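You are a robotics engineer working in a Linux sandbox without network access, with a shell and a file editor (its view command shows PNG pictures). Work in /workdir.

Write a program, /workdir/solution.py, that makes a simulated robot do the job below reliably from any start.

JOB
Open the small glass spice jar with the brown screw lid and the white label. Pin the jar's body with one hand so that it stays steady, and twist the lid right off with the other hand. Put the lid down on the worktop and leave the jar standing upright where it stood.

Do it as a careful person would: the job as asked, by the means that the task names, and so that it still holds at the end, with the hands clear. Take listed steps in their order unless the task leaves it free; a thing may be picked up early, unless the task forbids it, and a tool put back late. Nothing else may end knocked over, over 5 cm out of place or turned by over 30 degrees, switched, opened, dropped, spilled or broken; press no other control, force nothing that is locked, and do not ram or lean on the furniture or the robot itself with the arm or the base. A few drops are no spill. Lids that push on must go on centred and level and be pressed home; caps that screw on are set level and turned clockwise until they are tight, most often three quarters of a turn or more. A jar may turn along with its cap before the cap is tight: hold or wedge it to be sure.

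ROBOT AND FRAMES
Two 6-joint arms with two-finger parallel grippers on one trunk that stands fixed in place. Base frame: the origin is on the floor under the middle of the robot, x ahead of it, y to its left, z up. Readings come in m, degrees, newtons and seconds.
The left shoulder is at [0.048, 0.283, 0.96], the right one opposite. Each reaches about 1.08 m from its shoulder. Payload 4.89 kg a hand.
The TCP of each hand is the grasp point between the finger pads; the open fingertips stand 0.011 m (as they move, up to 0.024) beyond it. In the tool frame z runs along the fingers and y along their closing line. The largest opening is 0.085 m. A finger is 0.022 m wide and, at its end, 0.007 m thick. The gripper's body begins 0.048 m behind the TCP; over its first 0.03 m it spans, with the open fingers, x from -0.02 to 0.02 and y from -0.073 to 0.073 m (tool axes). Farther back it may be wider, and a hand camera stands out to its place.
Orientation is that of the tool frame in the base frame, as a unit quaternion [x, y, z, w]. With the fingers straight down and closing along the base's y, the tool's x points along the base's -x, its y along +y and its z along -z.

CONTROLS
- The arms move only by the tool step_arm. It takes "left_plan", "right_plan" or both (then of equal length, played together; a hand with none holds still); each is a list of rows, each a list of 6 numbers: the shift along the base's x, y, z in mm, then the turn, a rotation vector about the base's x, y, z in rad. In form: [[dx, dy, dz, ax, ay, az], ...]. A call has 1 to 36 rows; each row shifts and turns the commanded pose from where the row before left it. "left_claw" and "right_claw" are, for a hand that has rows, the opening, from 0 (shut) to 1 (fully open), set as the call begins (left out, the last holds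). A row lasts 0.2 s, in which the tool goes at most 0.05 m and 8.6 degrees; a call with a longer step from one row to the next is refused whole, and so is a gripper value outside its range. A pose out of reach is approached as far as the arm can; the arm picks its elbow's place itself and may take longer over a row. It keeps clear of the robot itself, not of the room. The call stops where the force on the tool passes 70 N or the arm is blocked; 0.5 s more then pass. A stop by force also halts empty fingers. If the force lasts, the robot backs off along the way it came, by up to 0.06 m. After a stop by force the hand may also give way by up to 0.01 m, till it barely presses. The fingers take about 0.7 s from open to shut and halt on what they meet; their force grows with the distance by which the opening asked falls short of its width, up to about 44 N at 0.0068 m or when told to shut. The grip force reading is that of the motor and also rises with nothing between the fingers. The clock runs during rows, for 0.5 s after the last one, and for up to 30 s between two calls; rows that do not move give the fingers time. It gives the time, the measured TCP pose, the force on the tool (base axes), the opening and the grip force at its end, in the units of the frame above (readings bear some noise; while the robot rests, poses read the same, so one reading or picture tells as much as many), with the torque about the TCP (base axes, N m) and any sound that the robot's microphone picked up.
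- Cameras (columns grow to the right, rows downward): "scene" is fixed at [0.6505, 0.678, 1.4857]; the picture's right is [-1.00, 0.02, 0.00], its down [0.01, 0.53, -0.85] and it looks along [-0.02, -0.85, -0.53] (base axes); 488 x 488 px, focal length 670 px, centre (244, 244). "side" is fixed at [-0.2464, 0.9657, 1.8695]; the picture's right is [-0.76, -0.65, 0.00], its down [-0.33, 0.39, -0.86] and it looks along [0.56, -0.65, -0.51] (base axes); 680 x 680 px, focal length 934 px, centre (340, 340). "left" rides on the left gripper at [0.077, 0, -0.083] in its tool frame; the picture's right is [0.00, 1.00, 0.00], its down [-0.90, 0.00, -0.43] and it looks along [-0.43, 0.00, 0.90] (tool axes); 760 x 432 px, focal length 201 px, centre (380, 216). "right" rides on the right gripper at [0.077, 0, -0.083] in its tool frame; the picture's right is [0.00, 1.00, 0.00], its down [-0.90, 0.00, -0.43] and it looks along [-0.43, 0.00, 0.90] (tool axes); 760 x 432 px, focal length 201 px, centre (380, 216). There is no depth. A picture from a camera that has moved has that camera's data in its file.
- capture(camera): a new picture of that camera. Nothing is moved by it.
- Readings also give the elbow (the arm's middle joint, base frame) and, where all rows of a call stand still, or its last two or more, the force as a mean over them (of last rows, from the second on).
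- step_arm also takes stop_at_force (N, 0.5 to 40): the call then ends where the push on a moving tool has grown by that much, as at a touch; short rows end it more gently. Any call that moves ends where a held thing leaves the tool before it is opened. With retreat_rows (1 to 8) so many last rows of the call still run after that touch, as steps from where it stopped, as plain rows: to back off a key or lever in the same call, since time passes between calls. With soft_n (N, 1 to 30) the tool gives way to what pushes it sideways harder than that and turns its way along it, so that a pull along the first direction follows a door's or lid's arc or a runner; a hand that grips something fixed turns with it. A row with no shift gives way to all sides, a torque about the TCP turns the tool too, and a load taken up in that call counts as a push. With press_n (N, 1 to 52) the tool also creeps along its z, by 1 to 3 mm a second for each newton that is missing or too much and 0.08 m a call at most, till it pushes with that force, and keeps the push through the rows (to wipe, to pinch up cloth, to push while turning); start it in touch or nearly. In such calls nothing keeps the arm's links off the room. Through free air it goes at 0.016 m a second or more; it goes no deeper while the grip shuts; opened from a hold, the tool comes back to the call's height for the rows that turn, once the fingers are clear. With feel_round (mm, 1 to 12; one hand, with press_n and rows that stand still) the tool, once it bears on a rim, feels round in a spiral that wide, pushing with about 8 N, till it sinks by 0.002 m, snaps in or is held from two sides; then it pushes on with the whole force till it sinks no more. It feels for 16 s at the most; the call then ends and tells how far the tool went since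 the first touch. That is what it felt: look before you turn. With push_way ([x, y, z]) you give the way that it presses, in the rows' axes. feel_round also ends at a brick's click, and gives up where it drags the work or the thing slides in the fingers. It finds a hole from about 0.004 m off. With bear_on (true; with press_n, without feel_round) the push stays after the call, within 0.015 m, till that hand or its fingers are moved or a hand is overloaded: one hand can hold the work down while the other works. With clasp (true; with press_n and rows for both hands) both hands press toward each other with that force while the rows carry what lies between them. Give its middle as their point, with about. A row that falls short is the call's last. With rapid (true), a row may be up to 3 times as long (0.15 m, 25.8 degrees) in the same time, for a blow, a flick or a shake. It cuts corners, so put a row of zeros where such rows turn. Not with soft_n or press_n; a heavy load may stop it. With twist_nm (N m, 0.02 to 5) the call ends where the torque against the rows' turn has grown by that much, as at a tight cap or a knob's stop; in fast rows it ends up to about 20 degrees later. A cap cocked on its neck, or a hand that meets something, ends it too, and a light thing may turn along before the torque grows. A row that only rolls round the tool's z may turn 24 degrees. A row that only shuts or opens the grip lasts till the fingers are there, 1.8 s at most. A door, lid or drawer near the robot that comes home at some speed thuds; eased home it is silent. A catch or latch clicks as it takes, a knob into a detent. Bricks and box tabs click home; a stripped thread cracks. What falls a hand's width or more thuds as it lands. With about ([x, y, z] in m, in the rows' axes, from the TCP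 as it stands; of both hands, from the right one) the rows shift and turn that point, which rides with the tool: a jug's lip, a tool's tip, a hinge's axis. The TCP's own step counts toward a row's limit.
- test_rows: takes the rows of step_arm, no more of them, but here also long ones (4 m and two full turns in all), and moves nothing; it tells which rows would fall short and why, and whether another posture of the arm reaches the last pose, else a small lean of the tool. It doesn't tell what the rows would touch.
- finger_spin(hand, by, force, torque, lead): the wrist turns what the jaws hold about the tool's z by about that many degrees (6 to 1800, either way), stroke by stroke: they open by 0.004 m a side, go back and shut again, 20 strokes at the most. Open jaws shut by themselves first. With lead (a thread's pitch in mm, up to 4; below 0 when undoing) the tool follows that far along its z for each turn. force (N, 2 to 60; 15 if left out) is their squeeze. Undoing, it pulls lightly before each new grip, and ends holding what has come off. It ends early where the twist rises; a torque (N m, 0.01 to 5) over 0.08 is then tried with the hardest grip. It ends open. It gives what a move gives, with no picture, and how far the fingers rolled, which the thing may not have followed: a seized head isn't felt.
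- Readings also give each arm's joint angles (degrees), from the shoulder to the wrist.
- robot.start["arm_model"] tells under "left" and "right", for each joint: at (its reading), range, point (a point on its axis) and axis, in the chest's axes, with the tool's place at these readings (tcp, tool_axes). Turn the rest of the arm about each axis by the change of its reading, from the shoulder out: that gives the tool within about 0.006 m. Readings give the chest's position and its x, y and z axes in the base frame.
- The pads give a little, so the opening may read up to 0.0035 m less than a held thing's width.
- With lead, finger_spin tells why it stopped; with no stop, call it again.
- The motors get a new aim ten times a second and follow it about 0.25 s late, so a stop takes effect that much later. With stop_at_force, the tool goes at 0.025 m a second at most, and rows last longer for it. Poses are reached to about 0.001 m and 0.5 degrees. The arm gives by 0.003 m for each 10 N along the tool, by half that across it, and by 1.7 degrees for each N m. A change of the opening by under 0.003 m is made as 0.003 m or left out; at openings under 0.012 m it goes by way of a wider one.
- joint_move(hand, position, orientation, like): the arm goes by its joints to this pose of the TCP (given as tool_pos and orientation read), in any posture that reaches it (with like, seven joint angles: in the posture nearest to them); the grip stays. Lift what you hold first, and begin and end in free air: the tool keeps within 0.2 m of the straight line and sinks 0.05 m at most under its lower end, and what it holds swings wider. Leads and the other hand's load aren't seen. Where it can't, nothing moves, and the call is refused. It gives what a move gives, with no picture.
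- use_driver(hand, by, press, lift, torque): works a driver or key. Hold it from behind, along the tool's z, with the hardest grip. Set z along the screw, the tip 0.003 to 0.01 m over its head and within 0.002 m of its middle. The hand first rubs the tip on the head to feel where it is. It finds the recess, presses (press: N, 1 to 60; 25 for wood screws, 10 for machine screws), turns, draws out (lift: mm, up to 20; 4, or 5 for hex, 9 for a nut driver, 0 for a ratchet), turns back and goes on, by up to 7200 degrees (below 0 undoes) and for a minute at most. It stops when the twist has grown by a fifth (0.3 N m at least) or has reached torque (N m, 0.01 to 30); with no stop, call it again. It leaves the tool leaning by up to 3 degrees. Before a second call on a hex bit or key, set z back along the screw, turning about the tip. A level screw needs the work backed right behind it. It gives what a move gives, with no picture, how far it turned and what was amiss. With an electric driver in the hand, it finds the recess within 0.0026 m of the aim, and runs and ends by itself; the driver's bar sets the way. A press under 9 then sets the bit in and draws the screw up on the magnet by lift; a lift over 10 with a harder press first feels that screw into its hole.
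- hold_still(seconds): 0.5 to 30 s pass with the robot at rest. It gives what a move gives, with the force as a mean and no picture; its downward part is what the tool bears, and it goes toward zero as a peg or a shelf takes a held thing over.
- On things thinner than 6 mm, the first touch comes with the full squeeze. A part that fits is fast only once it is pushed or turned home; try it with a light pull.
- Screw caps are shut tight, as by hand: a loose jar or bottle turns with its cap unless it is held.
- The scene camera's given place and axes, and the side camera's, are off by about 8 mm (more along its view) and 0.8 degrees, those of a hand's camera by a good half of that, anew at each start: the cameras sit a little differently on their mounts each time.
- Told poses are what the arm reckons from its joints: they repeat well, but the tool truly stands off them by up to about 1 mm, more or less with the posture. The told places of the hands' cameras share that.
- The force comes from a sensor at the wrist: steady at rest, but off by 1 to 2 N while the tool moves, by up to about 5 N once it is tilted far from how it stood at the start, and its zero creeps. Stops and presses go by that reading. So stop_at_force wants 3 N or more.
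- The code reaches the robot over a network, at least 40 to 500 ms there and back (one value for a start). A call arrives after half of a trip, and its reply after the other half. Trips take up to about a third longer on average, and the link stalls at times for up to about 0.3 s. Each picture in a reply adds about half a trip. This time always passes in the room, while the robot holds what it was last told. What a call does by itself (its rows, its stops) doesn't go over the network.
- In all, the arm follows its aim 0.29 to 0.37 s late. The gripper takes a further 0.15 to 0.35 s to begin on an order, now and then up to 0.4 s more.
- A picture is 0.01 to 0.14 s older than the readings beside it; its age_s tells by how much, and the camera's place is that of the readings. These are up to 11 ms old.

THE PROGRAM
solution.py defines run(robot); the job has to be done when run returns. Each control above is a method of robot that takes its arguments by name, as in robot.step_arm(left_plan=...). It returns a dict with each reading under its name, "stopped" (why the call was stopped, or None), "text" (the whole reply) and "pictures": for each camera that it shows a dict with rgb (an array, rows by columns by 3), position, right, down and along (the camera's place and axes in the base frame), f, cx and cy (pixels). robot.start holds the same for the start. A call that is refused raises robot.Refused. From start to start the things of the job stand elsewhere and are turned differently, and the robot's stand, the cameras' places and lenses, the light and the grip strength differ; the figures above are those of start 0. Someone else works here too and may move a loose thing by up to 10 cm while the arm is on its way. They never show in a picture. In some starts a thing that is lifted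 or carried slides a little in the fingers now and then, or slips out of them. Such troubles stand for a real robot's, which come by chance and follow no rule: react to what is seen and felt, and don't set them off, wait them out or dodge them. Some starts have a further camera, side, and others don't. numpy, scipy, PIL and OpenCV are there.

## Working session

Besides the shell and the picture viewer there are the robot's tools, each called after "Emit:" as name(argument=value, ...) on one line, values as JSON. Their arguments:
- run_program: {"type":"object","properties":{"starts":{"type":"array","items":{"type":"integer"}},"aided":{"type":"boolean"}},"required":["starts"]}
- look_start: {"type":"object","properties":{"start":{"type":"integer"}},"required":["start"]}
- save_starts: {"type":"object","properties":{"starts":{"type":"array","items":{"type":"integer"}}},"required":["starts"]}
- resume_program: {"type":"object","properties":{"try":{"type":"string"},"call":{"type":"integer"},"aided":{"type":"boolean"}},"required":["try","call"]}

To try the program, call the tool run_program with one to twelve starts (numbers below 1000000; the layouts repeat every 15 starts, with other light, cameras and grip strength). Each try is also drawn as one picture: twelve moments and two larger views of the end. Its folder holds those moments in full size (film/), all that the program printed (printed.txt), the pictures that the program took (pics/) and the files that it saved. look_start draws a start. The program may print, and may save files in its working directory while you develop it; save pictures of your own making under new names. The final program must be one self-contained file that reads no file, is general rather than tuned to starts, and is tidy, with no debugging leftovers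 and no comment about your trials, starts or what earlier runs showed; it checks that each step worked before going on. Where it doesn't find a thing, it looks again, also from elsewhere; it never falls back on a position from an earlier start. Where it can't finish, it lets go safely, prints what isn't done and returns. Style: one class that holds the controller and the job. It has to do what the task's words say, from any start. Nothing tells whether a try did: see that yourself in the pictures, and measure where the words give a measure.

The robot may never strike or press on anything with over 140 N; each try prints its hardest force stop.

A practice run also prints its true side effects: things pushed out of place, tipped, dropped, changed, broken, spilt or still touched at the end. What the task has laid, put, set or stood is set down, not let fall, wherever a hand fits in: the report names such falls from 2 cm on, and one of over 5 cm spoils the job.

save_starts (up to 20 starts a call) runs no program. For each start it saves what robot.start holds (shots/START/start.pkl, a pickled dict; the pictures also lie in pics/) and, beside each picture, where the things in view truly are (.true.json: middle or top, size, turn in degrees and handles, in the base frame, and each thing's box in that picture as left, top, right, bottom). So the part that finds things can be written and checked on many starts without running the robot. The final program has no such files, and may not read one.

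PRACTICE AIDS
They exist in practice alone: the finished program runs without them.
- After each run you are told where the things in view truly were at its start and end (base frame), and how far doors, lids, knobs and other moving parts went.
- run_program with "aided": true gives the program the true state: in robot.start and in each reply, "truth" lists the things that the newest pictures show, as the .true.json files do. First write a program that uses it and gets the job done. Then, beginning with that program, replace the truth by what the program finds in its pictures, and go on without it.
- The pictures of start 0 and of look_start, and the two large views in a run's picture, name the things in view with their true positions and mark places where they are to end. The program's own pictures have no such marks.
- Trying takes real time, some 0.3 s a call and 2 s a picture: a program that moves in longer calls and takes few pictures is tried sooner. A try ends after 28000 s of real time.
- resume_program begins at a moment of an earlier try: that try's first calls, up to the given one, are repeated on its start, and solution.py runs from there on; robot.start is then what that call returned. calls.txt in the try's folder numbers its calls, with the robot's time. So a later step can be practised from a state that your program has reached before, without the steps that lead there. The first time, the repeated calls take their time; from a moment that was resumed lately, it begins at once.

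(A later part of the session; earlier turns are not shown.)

```bash
cd /workdir; python3 - <<'E'
import pickle, json, glob
for i in range(20):
    s=pickle.load(open(f'shots/{i}/start.pkl','rb'))
    print(i, list(s['pictures']), s['left_tool_pos'], s['right_tool_pos'], s['chest position'], s['pictures']['scene']['position'], s['pictures']['scene']['rgb'].shape)
    seen={}
    for f in sorted(glob.glob(f'shots/{i}/pics/*.true.json')):
        t=json.load(open(f))
        print('    ',f.split('/')[-1], json.dumps(t)[:400])
E
```

```text
0 ['scene', 'right', 'left', 'side'] [0.5038, 0.2462, 1.2156] [0.4491, -0.1522, 1.2183] [0.0002, -0.0, 0.96] [0.6505 0.678  1.4857] (488, 488, 3)
     000_left.true.json {"time_s": 0.0, "things": [{"name": "spice jar", "centre": [0.798, 0.097, 0.96], "size": [0.043, 0.043, 0.1], "yaw": -123.0, "tilt": 0, "foot_top_z": [0.91, 1.01], "box": [304, 276, 330, 310]}, {"name": "lid", "centre": [0.798, 0.097, 1.004], "size": [0.039, 0.039, 0.018], "yaw": -123.0, "tilt": 0, "foot_top_z": [0.995, 1.013], "box": [300, 304, 321, 324]}]}
     000_right.true.json {"time_s": 0.0, "things": [{"name": "spice jar", "centre": [0.798, 0.097, 0.96], "size": [0.043, 0.043, 0.1], "yaw": -123.0, "tilt": 0, "foot_top_z": [0.91, 1.01]}, {"name": "lid", "centre": [0.798, 0.097, 1.004], "size": [0.039, 0.039, 0.018], "yaw": -123.0, "tilt": 0, "foot_top_z": [0.995, 1.013]}]}
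     000_scene.true.json {"time_s": 0.0, "things": [{"name": "spice jar", "centre": [0.798, 0.097, 0.96], "size": [0.043, 0.043, 0.1], "yaw": -123.0, "tilt": 0, "foot_top_z": [0.91, 1.01], "box": [81, 340, 124, 406]}, {"name": "lid", "centre": [0.798, 0.097, 1.004], "size": [0.039, 0.039, 0.018], "yaw": -123.0, "tilt": 0, "foot_top_z": [0.995, 1.013], "box": [79, 316, 116, 350]}]}
     000_side.true.json {"time_s": 0.0, "things": [{"name": "spice jar", "centre": [0.798, 0.097, 0.96], "size": [0.043, 0.043, 0.1], "yaw": -123.0, "tilt": 0, "foot_top_z": [0.91, 1.01], "box": [198, 385, 225, 430]}, {"name": "lid", "centre": [0.798, 0.097, 1.004], "size": [0.039, 0.039, 0.018], "yaw": -123.0, "tilt": 0, "foot_top_z": [0.995, 1.013], "box": [198, 369, 221, 390]}]}
1 ['scene', 'right', 'left', 'side'] [0.5157, 0.3399, 1.1972] [0.4647, -0.0953, 1.1585] [0.0, 0.0, 0.96] [ 0.6412 -0.3671  1.6127] (488, 488, 3)
     000_left.true.json {"time_s": 0.0, "things": [{"name": "spice jar", "centre": [0.712, 0.123, 0.96], "size": [0.043, 0.043, 0.1], "yaw": 141.0, "tilt": 0, "foot_top_z": [0.91, 1.01], "box": [259, 245, 292, 272]}, {"name": "lid", "centre": [0.712, 0.123, 1.004], "size": [0.039, 0.039, 0.018], "yaw": 142.0, "tilt": 0, "foot_top_z": [0.995, 1.013], "box": [251, 271, 267, 290]}]}
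     000_right.true.json {"time_s": 0.0, "things": [{"name": "spice jar", "centre": [0.712, 0.123, 0.96], "size": [0.043, 0.043, 0.1], "yaw": 141.0, "tilt": 0, "foot_top_z": [0.91, 1.01]}, {"name": "lid", "centre": [0.712, 0.123, 1.004], "size": [0.039, 0.039, 0.018], "yaw": 142.0, "tilt": 0, "foot_top_z": [0.995, 1.013]}]}
     000_scene.true.json {"time_s": 0.0, "things": [{"name": "spice jar", "centre": [0.712, 0.123, 0.96], "size": [0.043, 0.043, 0.1], "yaw": 141.0, "tilt": 0, "foot_top_z": [0.91, 1.01], "box": [350, 311, 393, 367]}, {"name": "lid", "centre": [0.712, 0.123, 1.004], "size": [0.039, 0.039, 0.018], "yaw": 142.0, "tilt": 0, "foot_top_z": [0.995, 1.013], "box": [360, 291, 395, 326]}]}
     000_side.true.json {"time_s": 0.0, "things": [{"name": "spice jar", "centre": [0.712, 0.123, 0.96], "size": [0.043, 0.043, 0.1], "yaw": 141.0, "tilt": 0, "foot_top_z": [0.91, 1.01], "box": [210, 462, 249, 518]}, {"name": "lid", "centre": [0.712, 0.123, 1.004], "size": [0.039, 0.039, 0.018], "yaw": 142.0, "tilt": 0, "foot_top_z": [0.995, 1.013], "box": [210, 440, 244, 475]}]}
2 ['scene', 'right', 'left', 'side'] [0.4954, 0.2623, 1.2001] [0.544, -0.135, 1.1534] [0.0001, 0.0, 0.96] [0.1886 0.9258 2.1724] (488, 488, 3)
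     000_left.true.json {"time_s": 0.0, "things": [{"name": "spice jar", "centre": [0.679, 0.09, 0.96], "size": [0.043, 0.043, 0.1], "yaw": -118.0, "tilt": 0, "foot_top_z": [0.91, 1.01], "box": [281, 244, 315, 272]}, {"name": "lid", "centre": [0.679, 0.09, 1.004], "size": [0.039, 0.039, 0.018], "yaw": -117.0, "tilt": 0, "foot_top_z": [0.995, 1.013]}]}
     000_right.true.json {"time_s": 0.0, "things": [{"name": "spice jar", "centre": [0.679, 0.09, 0.96], "size": [0.043, 0.043, 0.1], "yaw": -118.0, "tilt": 0, "foot_top_z": [0.91, 1.01], "box": [485, 232, 532, 274]}, {"name": "lid", "centre": [0.679, 0.09, 1.004], "size": [0.039, 0.039, 0.018], "yaw": -117.0, "tilt": 0, "foot_top_z": [0.995, 1.013], "box": [511, 260, 544, 287]}]}
     000_scene.true.json {"time_s": 0.0, "things": [{"name": "spice jar", "centre": [0.679, 0.09, 0.96], "size": [0.043, 0.043, 0.1], "yaw": -118.0, "tilt": 0, "foot_top_z": [0.91, 1.01], "box": [240, 277, 259, 305]}, {"name": "lid", "centre": [0.679, 0.09, 1.004], "size": [0.039, 0.039, 0.018], "yaw": -117.0, "tilt": 0, "foot_top_z": [0.995, 1.013], "box": [241, 265, 258, 283]}]}
     000_side.true.json {"time_s": 0.0, "things": [{"name": "spice jar", "centre": [0.679, 0.09, 0.96], "size": [0.043, 0.043, 0.1], "yaw": -118.0, "tilt": 0, "foot_top_z": [0.91, 1.01], "box": [376, 381, 430, 456]}, {"name": "lid", "centre": [0.679, 0.09, 1.004], "size": [0.039, 0.039, 0.018], "yaw": -117.0, "tilt": 0, "foot_top_z": [0.995, 1.013], "box": [382, 349, 430, 398]}]}
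3 ['scene', 'right', 'left', 'side'] [0.5027, 0.2484, 1.2021] [0.4537, -0.1385, 1.1991] [0.0, 0.0001, 0.96] [0.8266 0.4591 1.5184] (488, 488, 3)
     000_left.true.json {"time_s": 0.0, "things": [{"name": "spice jar", "centre": [0.625, 0.029, 0.96], "size": [0.043, 0.043, 0.1], "yaw": -11.0, "tilt": 0, "foot_top_z": [0.91, 1.01], "box": [243, 215, 284, 251]}, {"name": "lid", "centre": [0.625, 0.029, 1.004], "size": [0.039, 0.039, 0.018], "yaw": -11.0, "tilt": 0, "foot_top_z": [0.995, 1.013], "box": [233, 237, 263, 261]}]}
     000_right.true.json {"time_s": 0.0, "things": [{"name": "spice jar", "centre": [0.625, 0.029, 0.96], "size": [0.043, 0.043, 0.1], "yaw": -11.0, "tilt": 0, "foot_top_z": [0.91, 1.01], "box": [446, 235, 478, 260]}, {"name": "lid", "centre": [0.625, 0.029, 1.004], "size": [0.039, 0.039, 0.018], "yaw": -11.0, "tilt": 0, "foot_top_z": [0.995, 1.013]}]}
     000_scene.true.json {"time_s": 0.0, "things": [{"name": "spice jar", "centre": [0.625, 0.029, 0.96], "size": [0.043, 0.043, 0.1], "yaw": -11.0, "tilt": 0, "foot_top_z": [0.91, 1.01], "box": [115, 385, 160, 450]}, {"name": "lid", "centre": [0.625, 0.029, 1.004], "size": [0.039, 0.039, 0.018], "yaw": -11.0, "tilt": 0, "foot_top_z": [0.995, 1.013], "box": [114, 360, 153, 399]}]}
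     000_side.true.json {"time_s": 0.0, "things": [{"name": "spice jar", "centre": [0.625, 0.029, 0.96], "size": [0.043, 0.043, 0.1], "yaw": -11.0, "tilt": 0, "foot_top_z": [0.91, 1.01], "box": [383, 476, 426, 540]}, {"name": "lid", "centre": [0.625, 0.029, 1.004], "size": [0.039, 0.039, 0.018], "yaw": -11.0, "tilt": 0, "foot_top_z": [0.995, 1.013], "box": [388, 450, 426, 488]}]}
4 ['scene', 'right', 'left', 'side'] [0.5361, 0.1634, 1.1619] [0.5165, -0.2167, 1.2068] [0.0, -0.0001, 0.9603] [ 1.0107 -0.2129  1.4783] (488, 488, 3)
     000_left.true.json {"time_s": 0.0, "things": [{"name": "spice jar", "centre": [0.617, -0.048, 0.96], "size": [0.043, 0.043, 0.1], "yaw": 173.0, "tilt": 0, "foot_top_z": [0.91, 1.01], "box": [229, 208, 278, 249]}, {"name": "lid", "centre": [0.617, -0.048, 1.004], "size": [0.039, 0.039, 0.018], "yaw": 173.0, "tilt": 0, "foot_top_z": [0.995, 1.013], "box": [216, 231, 251, 260]}]}
     000_right.true.json {"time_s": 0.0, "things": [{"name": "spice jar", "centre": [0.617, -0.048, 0.96], "size": [0.043, 0.043, 0.1], "yaw": 173.0, "tilt": 0, "foot_top_z": [0.91, 1.01], "box": [451, 202, 486, 235]}, {"name": "lid", "centre": [0.617, -0.048, 1.004], "size": [0.039, 0.039, 0.018], "yaw": 173.0, "tilt": 0, "foot_top_z": [0.995, 1.013], "box": [467, 221, 494, 245]}]}
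     000_scene.true.json {"time_s": 0.0, "things": [{"name": "spice jar", "centre": [0.617, -0.048, 0.96], "size": [0.043, 0.043, 0.1], "yaw": 173.0, "tilt": 0, "foot_top_z": [0.91, 1.01], "box": [253, 396, 297, 464]}, {"name": "lid", "centre": [0.617, -0.048, 1.004], "size": [0.039, 0.039, 0.018], "yaw": 173.0, "tilt": 0, "foot_top_z": [0.995, 1.013], "box": [256, 367, 296, 409]}]}
     000_side.true.json {"time_s": 0.0, "things": [{"name": "spice jar", "centre": [0.617, -0.048, 0.96], "size": [0.043, 0.043, 0.1], "yaw": 173.0, "tilt": 0, "foot_top_z": [0.91, 1.01], "box": [162, 492, 225, 587]}, {"name": "lid", "centre": [0.617, -0.048, 1.004], "size": [0.039, 0.039, 0.018], "yaw": 173.0, "tilt": 0, "foot_top_z": [0.995, 1.013], "box": [161, 457, 215, 509]}]}
5 ['scene', 'right', 'left', 'side'] [0.4716, 0.3026, 1.1877] [0.4511, -0.1471, 1.2103] [-0.0, -0.0001, 0.9601] [0.6947 0.6792 1.542 ] (488, 488, 3)
     000_left.true.json {"time_s": 0.0, "things": [{"name": "spice jar", "centre": [0.777, 0.076, 0.96], "size": [0.043, 0.043, 0.1], "yaw": 152.0, "tilt": 0, "foot_top_z": [0.91, 1.01]}, {"name": "lid", "centre": [0.777, 0.076, 1.004], "size": [0.039, 0.039, 0.018], "yaw": 152.0, "tilt": 0, "foot_top_z": [0.995, 1.013]}]}
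     000_right.true.json {"time_s": 0.0, "things": [{"name": "spice jar", "centre": [0.777, 0.076, 0.96], "size": [0.043, 0.043, 0.1], "yaw": 152.0, "tilt": 0, "foot_top_z": [0.91, 1.01]}, {"name": "lid", "centre": [0.777, 0.076, 1.004], "size": [0.039, 0.039, 0.018], "yaw": 152.0, "tilt": 0, "foot_top_z": [0.995, 1.013]}]}
     000_scene.true.json {"time_s": 0.0, "things": [{"name": "spice jar", "centre": [0.777, 0.076, 0.96], "size": [0.043, 0.043, 0.1], "yaw": 152.0, "tilt": 0, "foot_top_z": [0.91, 1.01], "box": [72, 376, 115, 438]}, {"name": "lid", "centre": [0.777, 0.076, 1.004], "size": [0.039, 0.039, 0.018], "yaw": 152.0, "tilt": 0, "foot_top_z": [0.995, 1.013], "box": [70, 354, 106, 388]}]}
     000_side.true.json {"time_s": 0.0, "things": [{"name": "spice jar", "centre": [0.777, 0.076, 0.96], "size": [0.043, 0.043, 0.1], "yaw": 152.0, "tilt": 0, "foot_top_z": [0.91, 1.01], "box": [523, 529, 585, 615]}, {"name": "lid", "centre": [0.777, 0.076, 1.004], "size": [0.039, 0.039, 0.018], "yaw": 152.0, "tilt": 0, "foot_top_z": [0.995, 1.013], "box": [537, 499, 588, 549]}]}
6 ['scene', 'right', 'left', 'side'] [0.5411, 0.2897, 1.2097] [0.4414, -0.1728, 1.2418] [-0.0, -0.0, 0.96] [0.2149 0.457  1.6146] (488, 488, 3)
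     000_left.true.json {"time_s": 0.0, "things": [{"name": "spice jar", "centre": [0.703, 0.025, 0.96], "size": [0.043, 0.043, 0.1], "yaw": -139.0, "tilt": 0, "foot_top_z": [0.91, 1.01], "box": [226, 229, 268, 265]}, {"name": "lid", "centre": [0.703, 0.025, 1.004], "size": [0.039, 0.039, 0.018], "yaw": -139.0, "tilt": 0, "foot_top_z": [0.995, 1.013], "box": [216, 252, 245, 276]}]}
     000_right.true.json {"time_s": 0.0, "things": [{"name": "spice jar", "centre": [0.703, 0.025, 0.96], "size": [0.043, 0.043, 0.1], "yaw": -139.0, "tilt": 0, "foot_top_z": [0.91, 1.01]}, {"name": "lid", "centre": [0.703, 0.025, 1.004], "size": [0.039, 0.039, 0.018], "yaw": -139.0, "tilt": 0, "foot_top_z": [0.995, 1.013]}]}
     000_scene.true.json {"time_s": 0.0, "things": [{"name": "spice jar", "centre": [0.703, 0.025, 0.96], "size": [0.043, 0.043, 0.1], "yaw": -139.0, "tilt": 0, "foot_top_z": [0.91, 1.01], "box": [90, 319, 128, 372]}, {"name": "lid", "centre": [0.703, 0.025, 1.004], "size": [0.039, 0.039, 0.018], "yaw": -139.0, "tilt": 0, "foot_top_z": [0.995, 1.013], "box": [89, 299, 120, 329]}]}
     000_side.true.json {"time_s": 0.0, "things": [{"name": "spice jar", "centre": [0.703, 0.025, 0.96], "size": [0.043, 0.043, 0.1], "yaw": -139.0, "tilt": 0, "foot_top_z": [0.91, 1.01], "box": [327, 419, 361, 472]}, {"name": "lid", "centre": [0.703, 0.025, 1.004], "size": [0.039, 0.039, 0.018], "yaw": -139.0, "tilt": 0, "foot_top_z": [0.995, 1.013], "box": [328, 397, 359, 428]}]}
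7 ['scene', 'right', 'left', 'side'] [0.4935, 0.2656, 1.2187] [0.4552, -0.1342, 1.2317] [0.0, 0.0001, 0.9602] [0.2961 0.6178 1.4466] (488, 488, 3)
     000_left.true.json {"time_s": 0.0, "things": [{"name": "spice jar", "centre": [0.707, 0.084, 0.96], "size": [0.043, 0.043, 0.1], "yaw": -101.0, "tilt": 0, "foot_top_z": [0.91, 1.01], "box": [307, 247, 313, 263]}, {"name": "lid", "centre": [0.707, 0.084, 1.004], "size": [0.039, 0.039, 0.018], "yaw": -101.0, "tilt": 0, "foot_top_z": [0.995, 1.013]}]}
     000_right.true.json {"time_s": 0.0, "things": [{"name": "spice jar", "centre": [0.707, 0.084, 0.96], "size": [0.043, 0.043, 0.1], "yaw": -101.0, "tilt": 0, "foot_top_z": [0.91, 1.01]}, {"name": "lid", "centre": [0.707, 0.084, 1.004], "size": [0.039, 0.039, 0.018], "yaw": -101.0, "tilt": 0, "foot_top_z": [0.995, 1.013]}]}
     000_scene.true.json {"time_s": 0.0, "things": [{"name": "spice jar", "centre": [0.707, 0.084, 0.96], "size": [0.043, 0.043, 0.1], "yaw": -101.0, "tilt": 0, "foot_top_z": [0.91, 1.01], "box": [127, 337, 165, 401]}, {"name": "lid", "centre": [0.707, 0.084, 1.004], "size": [0.039, 0.039, 0.018], "yaw": -101.0, "tilt": 0, "foot_top_z": [0.995, 1.013], "box": [127, 315, 160, 345]}]}
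     000_side.true.json {"time_s": 0.0, "things": [{"name": "spice jar", "centre": [0.707, 0.084, 0.96], "size": [0.043, 0.043, 0.1], "yaw": -101.0, "tilt": 0, "foot_top_z": [0.91, 1.01], "box": [235, 408, 262, 452]}, {"name": "lid", "centre": [0.707, 0.084, 1.004], "size": [0.039, 0.039, 0.018], "yaw": -101.0, "tilt": 0, "foot_top_z": [0.995, 1.013], "box": [235, 392, 259, 415]}]}
8 ['scene', 'right', 'left', 'side'] [0.4829, 0.285, 1.1888] [0.4553, -0.1324, 1.2251] [0.0, 0.0001, 0.96] [ 0.848  -0.3966  1.5331] (488, 488, 3)
     000_left.true.json {"time_s": 0.0, "things": [{"name": "spice jar", "centre": [0.669, 0.063, 0.96], "size": [0.043, 0.043, 0.1], "yaw": 85.0, "tilt": 0, "foot_top_z": [0.91, 1.01], "box": [246, 248, 286, 279]}, {"name": "lid", "centre": [0.669, 0.063, 1.004], "size": [0.039, 0.039, 0.018], "yaw": 85.0, "tilt": 0, "foot_top_z": [0.995, 1.013], "box": [237, 276, 262, 299]}]}
     000_right.true.json {"time_s": 0.0, "things": [{"name": "spice jar", "centre": [0.669, 0.063, 0.96], "size": [0.043, 0.043, 0.1], "yaw": 85.0, "tilt": 0, "foot_top_z": [0.91, 1.01], "box": [452, 246, 482, 267]}, {"name": "lid", "centre": [0.669, 0.063, 1.004], "size": [0.039, 0.039, 0.018], "yaw": 85.0, "tilt": 0, "foot_top_z": [0.995, 1.013]}]}
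     000_scene.true.json {"time_s": 0.0, "things": [{"name": "spice jar", "centre": [0.669, 0.063, 0.96], "size": [0.043, 0.043, 0.1], "yaw": 85.0, "tilt": 0, "foot_top_z": [0.91, 1.01], "box": [347, 382, 394, 448]}, {"name": "lid", "centre": [0.669, 0.063, 1.004], "size": [0.039, 0.039, 0.018], "yaw": 85.0, "tilt": 0, "foot_top_z": [0.995, 1.013], "box": [357, 358, 396, 396]}]}
     000_side.true.json {"time_s": 0.0, "things": [{"name": "spice jar", "centre": [0.669, 0.063, 0.96], "size": [0.043, 0.043, 0.1], "yaw": 85.0, "tilt": 0, "foot_top_z": [0.91, 1.01], "box": [203, 487, 244, 550]}, {"name": "lid", "centre": [0.669, 0.063, 1.004], "size": [0.039, 0.039, 0.018], "yaw": 85.0, "tilt": 0, "foot_top_z": [0.995, 1.013], "box": [202, 463, 238, 498]}]}
9 ['scene', 'right', 'left', 'side'] [0.4361, 0.1868, 1.2311] [0.5333, -0.1723, 1.1861] [0.0001, 0.0, 0.96] [0.372  0.4866 1.5786] (488, 488, 3)
     000_left.true.json {"time_s": 0.0, "things": [{"name": "spice jar", "centre": [0.714, 0.015, 0.96], "size": [0.043, 0.043, 0.1], "yaw": -100.0, "tilt": 0, "foot_top_z": [0.91, 1.01], "box": [305, 265, 322, 298]}, {"name": "lid", "centre": [0.714, 0.015, 1.004], "size": [0.039, 0.039, 0.018], "yaw": -100.0, "tilt": 0, "foot_top_z": [0.995, 1.013], "box": [298, 292, 311, 310]}, {"name": "wooden spoon", "centre": [0.88
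< truncated lines 48-57 >
... "size": [0.039, 0.039, 0.018], "yaw": 131.0, "tilt": 0, "foot_top_z": [0.995, 1.013], "box": [243, 282, 255, 296]}]}
     000_right.true.json {"time_s": 0.0, "things": [{"name": "spice jar", "centre": [0.713, 0.035, 0.96], "size": [0.043, 0.043, 0.1], "yaw": 131.0, "tilt": 0, "foot_top_z": [0.91, 1.01], "box": [468, 246, 505, 280]}, {"name": "lid", "centre": [0.713, 0.035, 1.004], "size": [0.039, 0.039, 0.018], "yaw": 131.0, "tilt": 0, "foot_top_z": [0.995, 1.013], "box": [487, 273, 514, 296]}]}
     000_scene.true.json {"time_s": 0.0, "things": [{"name": "spice jar", "centre": [0.713, 0.035, 0.96], "size": [0.043, 0.043, 0.1], "yaw": 131.0, "tilt": 0, "foot_top_z": [0.91, 1.01], "box": [71, 377, 117, 443]}, {"name": "lid", "centre": [0.713, 0.035, 1.004], "size": [0.039, 0.039, 0.018], "yaw": 131.0, "tilt": 0, "foot_top_z": [0.995, 1.013], "box": [69, 354, 108, 391]}]}
     000_side.true.json {"time_s": 0.0, "things": [{"name": "spice jar", "centre": [0.713, 0.035, 0.96], "size": [0.043, 0.043, 0.1], "yaw": 131.0, "tilt": 0, "foot_top_z": [0.91, 1.01], "box": [427, 544, 489, 636]}, {"name": "lid", "centre": [0.713, 0.035, 1.004], "size": [0.039, 0.039, 0.018], "yaw": 131.0, "tilt": 0, "foot_top_z": [0.995, 1.013], "box": [436, 509, 490, 564]}]}
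12 ['scene', 'right', 'left', 'side'] [0.5144, 0.2217, 1.166] [0.4439, -0.1665, 1.2464] [-0.0001, 0.0, 0.9599] [ 1.0977 -0.3197  1.5102] (488, 488, 3)
     000_left.true.json {"time_s": 0.0, "things": [{"name": "spice jar", "centre": [0.734, 0.018, 0.96], "size": [0.043, 0.043, 0.1], "yaw": 72.0, "tilt": 0, "foot_top_z": [0.91, 1.01], "box": [260, 265, 287, 298]}, {"name": "lid", "centre": [0.734, 0.018, 1.004], "size": [0.039, 0.039, 0.018], "yaw": 72.0, "tilt": 0, "foot_top_z": [0.995, 1.013], "box": [253, 297, 263, 308]}]}
     000_right.true.json {"time_s": 0.0, "things": [{"name": "spice jar", "centre": [0.734, 0.018, 0.96], "size": [0.043, 0.043, 0.1], "yaw": 72.0, "tilt": 0, "foot_top_z": [0.91, 1.01], "box": [441, 269, 452, 299]}, {"name": "lid", "centre": [0.734, 0.018, 1.004], "size": [0.039, 0.039, 0.018], "yaw": 72.0, "tilt": 0, "foot_top_z": [0.995, 1.013]}]}
     000_scene.true.json {"time_s": 0.0, "things": [{"name": "spice jar", "centre": [0.734, 0.018, 0.96], "size": [0.043, 0.043, 0.1], "yaw": 72.0, "tilt": 0, "foot_top_z": [0.91, 1.01], "box": [335, 393, 381, 461]}, {"name": "lid", "centre": [0.734, 0.018, 1.004], "size": [0.039, 0.039, 0.018], "yaw": 72.0, "tilt": 0, "foot_top_z": [0.995, 1.013], "box": [344, 369, 383, 408]}]}
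     000_side.true.json {"time_s": 0.0, "things": [{"name": "spice jar", "centre": [0.734, 0.018, 0.96], "size": [0.043, 0.043, 0.1], "yaw": 72.0, "tilt": 0, "foot_top_z": [0.91, 1.01], "box": [131, 550, 193, 644]}, {"name": "lid", "centre": [0.734, 0.018, 1.004], "size": [0.039, 0.039, 0.018], "yaw": 72.0, "tilt": 0, "foot_top_z": [0.995, 1.013], "box": [129, 516, 182, 568]}]}
13 ['scene', 'right', 'left', 'side'] [0.4843, 0.3476, 1.1462] [0.4629, -0.1037, 1.1956] [-0.0002, -0.0001, 0.9599] [0.8507 0.6646 1.5288] (488, 488, 3)
     000_left.true.json {"time_s": 0.0, "things": [{"name": "spice jar", "centre": [0.737, 0.091, 0.96], "size": [0.043, 0.043, 0.1], "yaw": 54.0, "tilt": 0, "foot_top_z": [0.91, 1.01], "box": [231, 283, 273, 320]}, {"name": "lid", "centre": [0.737, 0.091, 1.004], "size": [0.039, 0.039, 0.018], "yaw": 54.0, "tilt": 0, "foot_top_z": [0.995, 1.013]}]}
     000_right.true.json {"time_s": 0.0, "things": [{"name": "spice jar", "centre": [0.737, 0.091, 0.96], "size": [0.043, 0.043, 0.1], "yaw": 54.0, "tilt": 0, "foot_top_z": [0.91, 1.01], "box": [453, 282, 466, 311]}, {"name": "lid", "centre": [0.737, 0.091, 1.004], "size": [0.039, 0.039, 0.018], "yaw": 54.0, "tilt": 0, "foot_top_z": [0.995, 1.013]}]}
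     000_scene.true.json {"time_s": 0.0, "things": [{"name": "spice jar", "centre": [0.737, 0.091, 0.96], "size": [0.043, 0.043, 0.1], "yaw": 54.0, "tilt": 0, "foot_top_z": [0.91, 1.01], "box": [81, 361, 124, 425]}, {"name": "lid", "centre": [0.737, 0.091, 1.004], "size": [0.039, 0.039, 0.018], "yaw": 54.0, "tilt": 0, "foot_top_z": [0.995, 1.013], "box": [80, 338, 116, 373]}]}
     000_side.true.json {"time_s": 0.0, "things": [{"name": "spice jar", "centre": [0.737, 0.091, 0.96], "size": [0.043, 0.043, 0.1], "yaw": 54.0, "tilt": 0, "foot_top_z": [0.91, 1.01], "box": [530, 511, 597, 605]}, {"name": "lid", "centre": [0.737, 0.091, 1.004], "size": [0.039, 0.039, 0.018], "yaw": 54.0, "tilt": 0, "foot_top_z": [0.995, 1.013], "box": [545, 478, 600, 532]}]}
14 ['scene', 'right', 'left', 'side'] [0.5064, 0.2403, 1.1818] [0.5293, -0.1837, 1.1593] [0.0001, -0.0, 0.9602] [ 0.8707 -0.4866  1.5882] (488, 488, 3)
     000_left.true.json {"time_s": 0.0, "things": [{"name": "spice jar", "centre": [0.835, 0.104, 0.96], "size": [0.043, 0.043, 0.1], "yaw": 45.0, "tilt": 0, "foot_top_z": [0.91, 1.01], "box": [304, 302, 332, 342]}, {"name": "lid", "centre": [0.835, 0.104, 1.004], "size": [0.039, 0.039, 0.018], "yaw": 45.0, "tilt": 0, "foot_top_z": [0.995, 1.013], "box": [300, 337, 322, 358]}]}
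     000_right.true.json {"time_s": 0.0, "things": [{"name": "spice jar", "centre": [0.835, 0.104, 0.96], "size": [0.043, 0.043, 0.1], "yaw": 45.0, "tilt": 0, "foot_top_z": [0.91, 1.01], "box": [497, 298, 532, 328]}, {"name": "lid", "centre": [0.835, 0.104, 1.004], "size": [0.039, 0.039, 0.018], "yaw": 45.0, "tilt": 0, "foot_top_z": [0.995, 1.013]}]}
     000_scene.true.json {"time_s": 0.0, "things": [{"name": "spice jar", "centre": [0.835, 0.104, 0.96], "size": [0.043, 0.043, 0.1], "yaw": 45.0, "tilt": 0, "foot_top_z": [0.91, 1.01], "box": [375, 341, 415, 396]}, {"name": "lid", "centre": [0.835, 0.104, 1.004], "size": [0.039, 0.039, 0.018], "yaw": 45.0, "tilt": 0, "foot_top_z": [0.995, 1.013], "box": [385, 322, 418, 353]}]}
     000_side.true.json {"time_s": 0.0, "things": [{"name": "spice jar", "centre": [0.835, 0.104, 0.96], "size": [0.043, 0.043, 0.1], "yaw": 45.0, "tilt": 0, "foot_top_z": [0.91, 1.01], "box": [117, 456, 180, 537]}, {"name": "lid", "centre": [0.835, 0.104, 1.004], "size": [0.039, 0.039, 0.018], "yaw": 45.0, "tilt": 0, "foot_top_z": [0.995, 1.013], "box": [112, 428, 164, 478]}]}
15 ['scene', 'right', 'left', 'side'] [0.4977, 0.2582, 1.2113] [0.462, -0.1081, 1.1979] [0.0002, -0.0, 0.9599] [0.7011 0.6658 1.5051] (488, 488, 3)
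     000_left.true.json {"time_s": 0.0, "things": [{"name": "spice jar", "centre": [0.798, 0.097, 0.96], "size": [0.043, 0.043, 0.1], "yaw": -123.0, "tilt": 0, "foot_top_z": [0.91, 1.01], "box": [298, 280, 325, 315]}, {"name": "lid", "centre": [0.798, 0.097, 1.004], "size": [0.039, 0.039, 0.018], "yaw": -123.0, "tilt": 0, "foot_top_z": [0.995, 1.013], "box": [294, 309, 315, 328]}]}
     000_right.true.json {"time_s": 0.0, "things": [{"name": "spice jar", "centre": [0.798, 0.097, 0.96], "size": [0.043, 0.043, 0.1], "yaw": -123.0, "tilt": 0, "foot_top_z": [0.91, 1.01], "box": [455, 300, 478, 338]}, {"name": "lid", "centre": [0.798, 0.097, 1.004], "size": [0.039, 0.039, 0.018], "yaw": -123.0, "tilt": 0, "foot_top_z": [0.995, 1.013], "box": [469, 333, 487, 353]}]}
     000_scene.true.json {"time_s": 0.0, "things": [{"name": "spice jar", "centre": [0.798, 0.097, 0.96], "size": [0.043, 0.043, 0.1], "yaw": -123.0, "tilt": 0, "foot_top_z": [0.91, 1.01], "box": [74, 351, 119, 418]}, {"name": "lid", "centre": [0.798, 0.097, 1.004], "size": [0.039, 0.039, 0.018], "yaw": -123.0, "tilt": 0, "foot_top_z": [0.995, 1.013], "box": [72, 328, 110, 363]}]}
     000_side.true.json {"time_s": 0.0, "things": [{"name": "spice jar", "centre": [0.798, 0.097, 0.96], "size": [0.043, 0.043, 0.1], "yaw": -123.0, "tilt": 0, "foot_top_z": [0.91, 1.01], "box": [154, 395, 192, 454]}, {"name": "lid", "centre": [0.798, 0.097, 1.004], "size": [0.039, 0.039, 0.018], "yaw": -123.0, "tilt": 0, "foot_top_z": [0.995, 1.013], "box": [153, 373, 185, 402]}]}
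16 ['scene', 'right', 'left', 'side'] [0.491, 0.3772, 1.1899] [0.3844, -0.0542, 1.2058] [0.0001, -0.0001, 0.9599] [0.9672 0.5541 1.5836] (488, 488, 3)
     000_left.true.json {"time_s": 0.0, "things": [{"name": "spice jar", "centre": [0.712, 0.123, 0.96], "size": [0.043, 0.043, 0.1], "yaw": 141.0, "tilt": 0, "foot_top_z": [0.91, 1.01], "box": [242, 258, 280, 296]}, {"name": "lid", "centre": [0.712, 0.123, 1.004], "size": [0.039, 0.039, 0.018], "yaw": 141.0, "tilt": 0, "foot_top_z": [0.995, 1.013], "box": [233, 286, 260, 308]}]}
     000_right.true.json {"time_s": 0.0, "things": [{"name": "spice jar", "centre": [0.712, 0.123, 0.96], "size": [0.043, 0.043, 0.1], "yaw": 141.0, "tilt": 0, "foot_top_z": [0.91, 1.01], "box": [441, 292, 462, 328]}, {"name": "lid", "centre": [0.712, 0.123, 1.004], "size": [0.039, 0.039, 0.018], "yaw": 141.0, "tilt": 0, "foot_top_z": [0.995, 1.013], "box": [452, 323, 469, 342]}]}
     000_scene.true.json {"time_s": 0.0, "things": [{"name": "spice jar", "centre": [0.712, 0.123, 0.96], "size": [0.043, 0.043, 0.1], "yaw": 141.0, "tilt": 0, "foot_top_z": [0.91, 1.01], "box": [77, 390, 123, 453]}, {"name": "lid", "centre": [0.712, 0.123, 1.004], "size": [0.039, 0.039, 0.018], "yaw": 141.0, "tilt": 0, "foot_top_z": [0.995, 1.013], "box": [75, 368, 113, 406]}]}
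     000_side.true.json {"time_s": 0.0, "things": [{"name": "spice jar", "centre": [0.712, 0.123, 0.96], "size": [0.043, 0.043, 0.1], "yaw": 141.0, "tilt": 0, "foot_top_z": [0.91, 1.01], "box": [500, 526, 560, 605]}, {"name": "lid", "centre": [0.712, 0.123, 1.004], "size": [0.039, 0.039, 0.018], "yaw": 141.0, "tilt": 0, "foot_top_z": [0.995, 1.013], "box": [515, 499, 564, 548]}]}
17 ['scene', 'right', 'left', 'side'] [0.468, 0.3081, 1.1964] [0.5441, -0.1347, 1.1468] [-0.0, 0.0002, 0.9601] [0.2579 0.9049 1.6864] (488, 488, 3)
     000_left.true.json {"time_s": 0.0, "things": [{"name": "spice jar", "centre": [0.679, 0.09, 0.96], "size": [0.043, 0.043, 0.1], "yaw": -118.0, "tilt": 0, "foot_top_z": [0.91, 1.01], "box": [260, 252, 296, 282]}, {"name": "lid", "centre": [0.679, 0.09, 1.004], "size": [0.039, 0.039, 0.018], "yaw": -117.0, "tilt": 0, "foot_top_z": [0.995, 1.013], "box": [253, 280, 274, 301]}]}
     000_right.true.json {"time_s": 0.0, "things": [{"name": "spice jar", "centre": [0.679, 0.09, 0.96], "size": [0.043, 0.043, 0.1], "yaw": -118.0, "tilt": 0, "foot_top_z": [0.91, 1.01], "box": [486, 237, 535, 281]}, {"name": "lid", "centre": [0.679, 0.09, 1.004], "size": [0.039, 0.039, 0.018], "yaw": -117.0, "tilt": 0, "foot_top_z": [0.995, 1.013], "box": [514, 267, 549, 296]}]}
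     000_scene.true.json {"time_s": 0.0, "things": [{"name": "spice jar", "centre": [0.679, 0.09, 0.96], "size": [0.043, 0.043, 0.1], "yaw": -118.0, "tilt": 0, "foot_top_z": [0.91, 1.01], "box": [197, 306, 223, 350]}, {"name": "lid", "centre": [0.679, 0.09, 1.004], "size": [0.039, 0.039, 0.018], "yaw": -117.0, "tilt": 0, "foot_top_z": [0.995, 1.013], "box": [198, 289, 221, 311]}]}
     000_side.true.json {"time_s": 0.0, "things": [{"name": "spice jar", "centre": [0.679, 0.09, 0.96], "size": [0.043, 0.043, 0.1], "yaw": -118.0, "tilt": 0, "foot_top_z": [0.91, 1.01], "box": [195, 456, 236, 520]}, {"name": "lid", "centre": [0.679, 0.09, 1.004], "size": [0.039, 0.039, 0.018], "yaw": -117.0, "tilt": 0, "foot_top_z": [0.995, 1.013], "box": [195, 432, 230, 465]}]}
18 ['scene', 'right', 'left', 'side'] [0.5575, 0.2967, 1.1944] [0.5396, -0.1523, 1.1653] [-0.0, -0.0001, 0.9601] [0.2342 0.3983 1.6426] (488, 488, 3)
     000_left.true.json {"time_s": 0.0, "things": [{"name": "spice jar", "centre": [0.625, 0.029, 0.96], "size": [0.043, 0.043, 0.1], "yaw": -11.0, "tilt": 0, "foot_top_z": [0.91, 1.01], "box": [204, 195, 254, 233]}, {"name": "lid", "centre": [0.625, 0.029, 1.004], "size": [0.039, 0.039, 0.018], "yaw": -11.0, "tilt": 0, "foot_top_z": [0.995, 1.013], "box": [188, 214, 223, 241]}, {"name": "wooden spoon", "centre": [0.887,
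     000_right.true.json {"time_s": 0.0, "things": [{"name": "spice jar", "centre": [0.625, 0.029, 0.96], "size": [0.043, 0.043, 0.1], "yaw": -11.0, "tilt": 0, "foot_top_z": [0.91, 1.01], "box": [465, 206, 510, 246]}, {"name": "lid", "centre": [0.625, 0.029, 1.004], "size": [0.039, 0.039, 0.018], "yaw": -11.0, "tilt": 0, "foot_top_z": [0.995, 1.013], "box": [487, 229, 521, 258]}, {"name": "wooden spoon", "centre": [0.887,
     000_scene.true.json {"time_s": 0.0, "things": [{"name": "spice jar", "centre": [0.625, 0.029, 0.96], "size": [0.043, 0.043, 0.1], "yaw": -11.0, "tilt": 0, "foot_top_z": [0.91, 1.01], "box": [207, 295, 241, 346]}, {"name": "lid", "centre": [0.625, 0.029, 1.004], "size": [0.039, 0.039, 0.018], "yaw": -11.0, "tilt": 0, "foot_top_z": [0.995, 1.013], "box": [207, 273, 239, 305]}, {"name": "wooden spoon", "centre": [0.887,
     000_side.true.json {"time_s": 0.0, "things": [{"name": "spice jar", "centre": [0.625, 0.029, 0.96], "size": [0.043, 0.043, 0.1], "yaw": -11.0, "tilt": 0, "foot_top_z": [0.91, 1.01], "box": [382, 536, 444, 630]}, {"name": "lid", "centre": [0.625, 0.029, 1.004], "size": [0.039, 0.039, 0.018], "yaw": -11.0, "tilt": 0, "foot_top_z": [0.995, 1.013], "box": [389, 497, 445, 554]}, {"name": "wooden spoon", "centre": [0.887,
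19 ['scene', 'right', 'left', 'side'] [0.4601, 0.1148, 1.1948] [0.4309, -0.1975, 1.2491] [0.0002, -0.0001, 0.9601] [0.9317 0.301  1.4811] (488, 488, 3)
     000_left.true.json {"time_s": 0.0, "things": [{"name": "spice jar", "centre": [0.617, -0.048, 0.96], "size": [0.043, 0.043, 0.1], "yaw": 173.0, "tilt": 0, "foot_top_z": [0.91, 1.01], "box": [282, 229, 311, 262]}, {"name": "lid", "centre": [0.617, -0.048, 1.004], "size": [0.039, 0.039, 0.018], "yaw": 173.0, "tilt": 0, "foot_top_z": [0.995, 1.013]}]}
     000_right.true.json {"time_s": 0.0, "things": [{"name": "spice jar", "centre": [0.617, -0.048, 0.96], "size": [0.043, 0.043, 0.1], "yaw": 173.0, "tilt": 0, "foot_top_z": [0.91, 1.01], "box": [433, 229, 459, 260]}, {"name": "lid", "centre": [0.617, -0.048, 1.004], "size": [0.039, 0.039, 0.018], "yaw": 173.0, "tilt": 0, "foot_top_z": [0.995, 1.013], "box": [443, 250, 458, 271]}]}
     000_scene.true.json {"time_s": 0.0, "things": [{"name": "spice jar", "centre": [0.617, -0.048, 0.96], "size": [0.043, 0.043, 0.1], "yaw": 173.0, "tilt": 0, "foot_top_z": [0.91, 1.01], "box": [120, 405, 169, 478]}, {"name": "lid", "centre": [0.617, -0.048, 1.004], "size": [0.039, 0.039, 0.018], "yaw": 173.0, "tilt": 0, "foot_top_z": [0.995, 1.013], "box": [119, 377, 161, 419]}]}
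     000_side.true.json {"time_s": 0.0, "things": [{"name": "spice jar", "centre": [0.617, -0.048, 0.96], "size": [0.043, 0.043, 0.1], "yaw": 173.0, "tilt": 0, "foot_top_z": [0.91, 1.01], "box": [470, 529, 538, 628]}, {"name": "lid", "centre": [0.617, -0.048, 1.004], "size": [0.039, 0.039, 0.018], "yaw": 173.0, "tilt": 0, "foot_top_z": [0.995, 1.013], "box": [482, 492, 540, 549]}]}
```

```bash
cd /workdir; mkdir -p dev; python3 - <<'E'
import pickle, json, glob, cv2, numpy as np
for i in range(20):
    t=json.load(open(f'shots/{i}/pics/000_scene.true.json'))
    print(i,[(x['name'],x['centre'],x['size']) for x in t['things'] if x['name']!='lid'])
for cam,sz,cols in (('scene',(400,400),5),('side',(400,400),5),('left',(660,375),3)):
    ims=[]
    for i in range(15):
        s=pickle.load(open(f'shots/{i}/start.pkl','rb'))
        im=cv2.resize(s['pictures'][cam]['rgb'][...,::-1],sz,interpolation=cv2.INTER_AREA)
        cv2.putText(im,str(i),(5,25),0,0.9,(0,255,255),2)
        ims.append(im)
    cv2.imwrite(f'dev/m_{cam}.jpg',np.vstack([np.hstack(ims[r*cols:(r+1)*cols]) for r in range(15//cols)]))
E
```

```text
0 [('spice jar', [0.798, 0.097, 0.96], [0.043, 0.043, 0.1])]
1 [('spice jar', [0.712, 0.123, 0.96], [0.043, 0.043, 0.1])]
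2 [('spice jar', [0.679, 0.09, 0.96], [0.043, 0.043, 0.1])]
3 [('spice jar', [0.625, 0.029, 0.96], [0.043, 0.043, 0.1])]
4 [('spice jar', [0.617, -0.048, 0.96], [0.043, 0.043, 0.1])]
5 [('spice jar', [0.777, 0.076, 0.96], [0.043, 0.043, 0.1])]
6 [('spice jar', [0.703, 0.025, 0.96], [0.043, 0.043, 0.1])]
7 [('spice jar', [0.707, 0.084, 0.96], [0.043, 0.043, 0.1])]
8 [('spice jar', [0.669, 0.063, 0.96], [0.043, 0.043, 0.1])]
9 [('spice jar', [0.714, 0.015, 0.96], [0.043, 0.043, 0.1]), ('wooden spoon', [0.886, -0.095, 0.922], [0.299, 0.048, 0.016])]
10 [('spice jar', [0.82, 0.07, 0.96], [0.043, 0.043, 0.1])]
11 [('spice jar', [0.713, 0.035, 0.96], [0.043, 0.043, 0.1])]
12 [('spice jar', [0.734, 0.018, 0.96], [0.043, 0.043, 0.1])]
13 [('spice jar', [0.737, 0.091, 0.96], [0.043, 0.043, 0.1])]
14 [('spice jar', [0.835, 0.104, 0.96], [0.043, 0.043, 0.1])]
15 [('spice jar', [0.798, 0.097, 0.96], [0.043, 0.043, 0.1])]
16 [('spice jar', [0.712, 0.123, 0.96], [0.043, 0.043, 0.1])]
17 [('spice jar', [0.679, 0.09, 0.96], [0.043, 0.043, 0.1])]
18 [('spice jar', [0.625, 0.029, 0.96], [0.043, 0.043, 0.1]), ('wooden spoon', [0.887, 0.005, 0.922], [0.299, 0.048, 0.016])]
19 [('spice jar', [0.617, -0.048, 0.96], [0.043, 0.043, 0.1])]
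```

View /workdir/dev/m_scene.jpg

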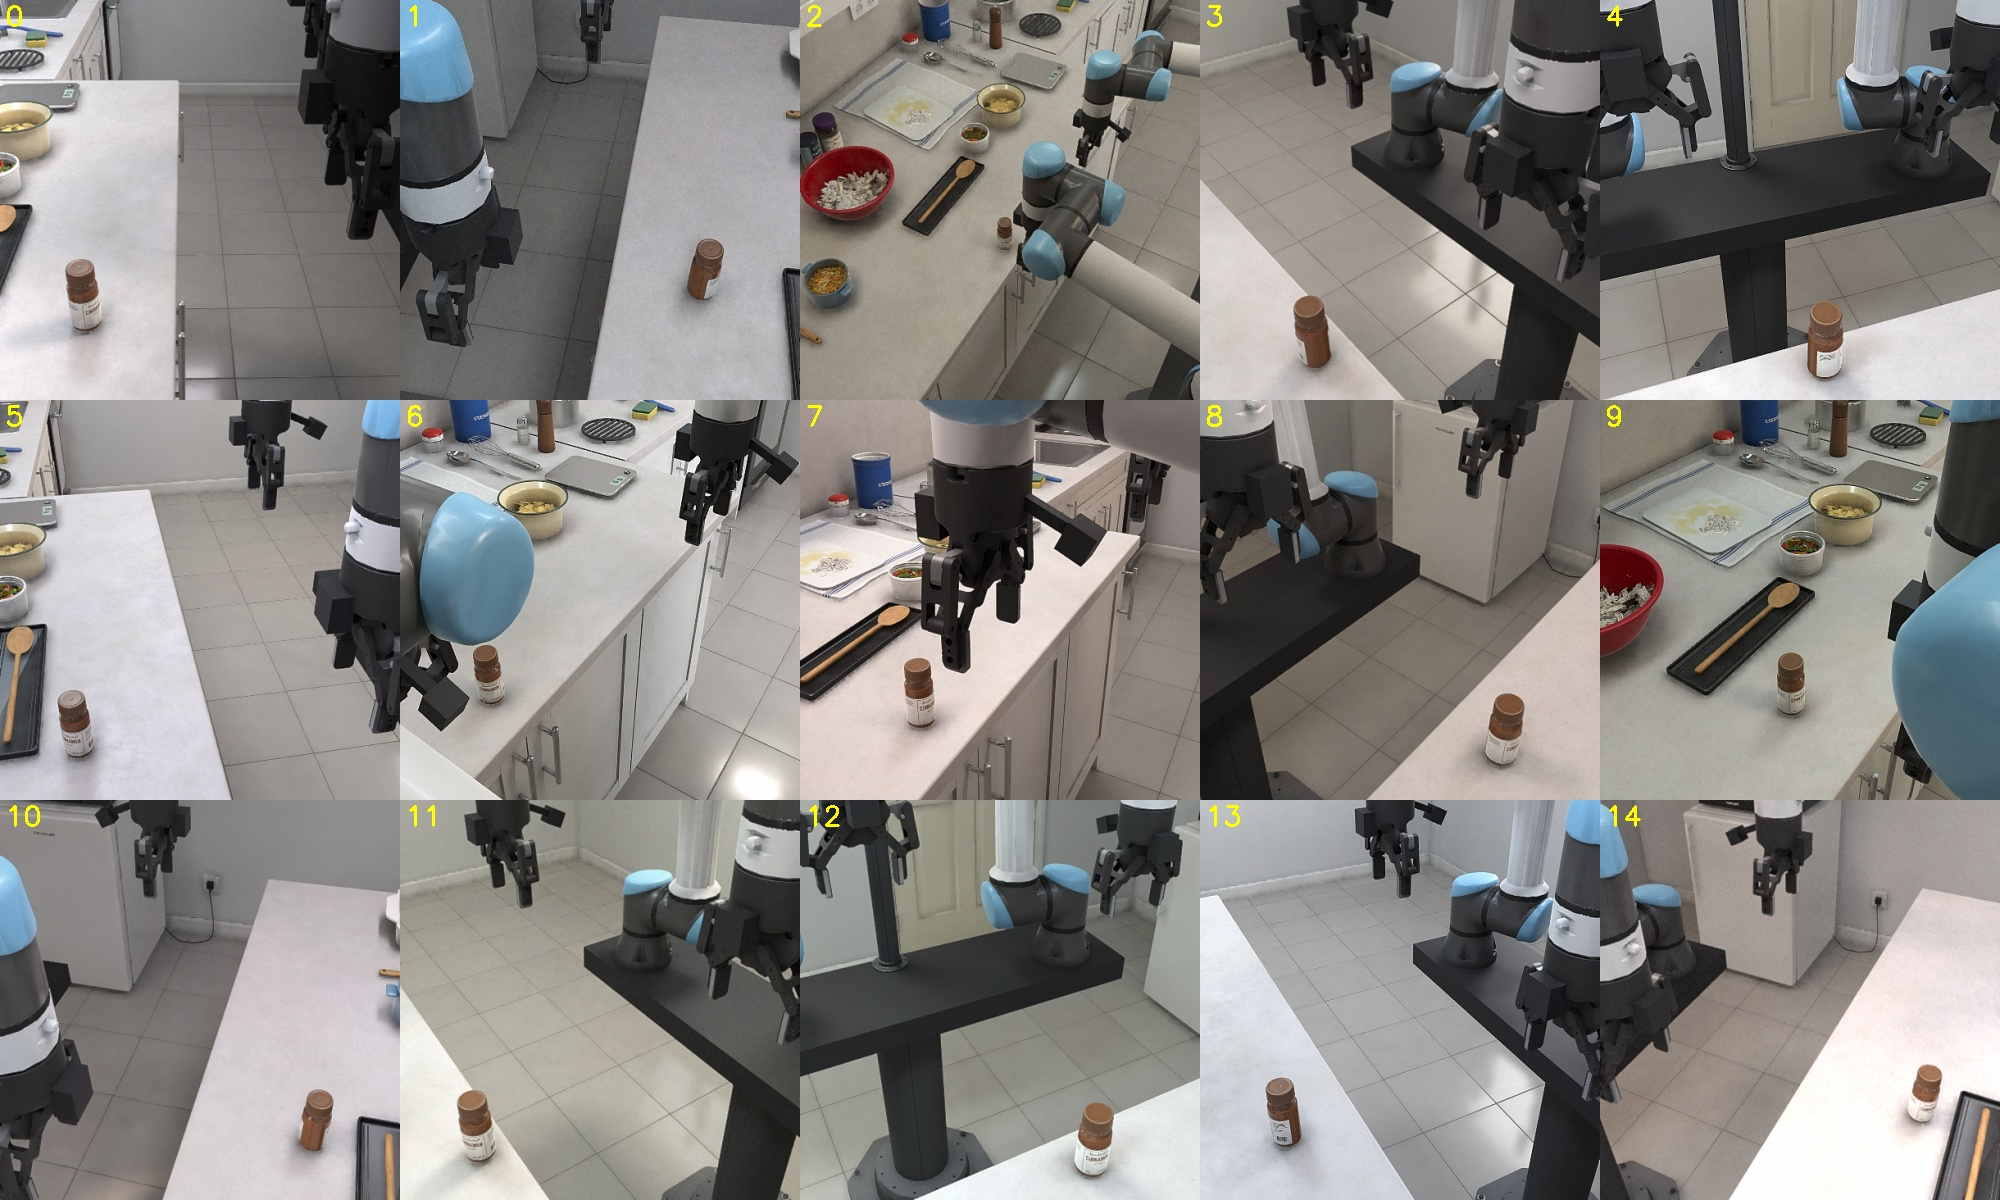

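View /workdir/dev/m_left.jpg

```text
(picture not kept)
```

```bash
cd /workdir; python3 - <<'E'
import pickle, json, glob, cv2, numpy as np
ims=[]
for i in range(20):
    s=pickle.load(open(f'shots/{i}/start.pkl','rb'))
    t=json.load(open(f'shots/{i}/pics/000_side.true.json'))
    b=t['things'][0].get('box')
    if not b: 
        ims.append(np.zeros((450,300,3),np.uint8)); continue
    cx,cy=(b[0]+b[2])//2,(b[1]+b[3])//2-12
    im=cv2.copyMakeBorder(s['pictures']['side']['rgb'][...,::-1],100,100,100,100,0)
    ims.append(cv2.resize(im[cy+25:cy+175,cx+50:cx+150],None,fx=3,fy=3,interpolation=cv2.INTER_CUBIC))
cv2.imwrite('dev/zoom.jpg',np.vstack([np.hstack(ims[r*6:(r+1)*6]) for r in range(3)]))
E
```

```text
(no output)
```

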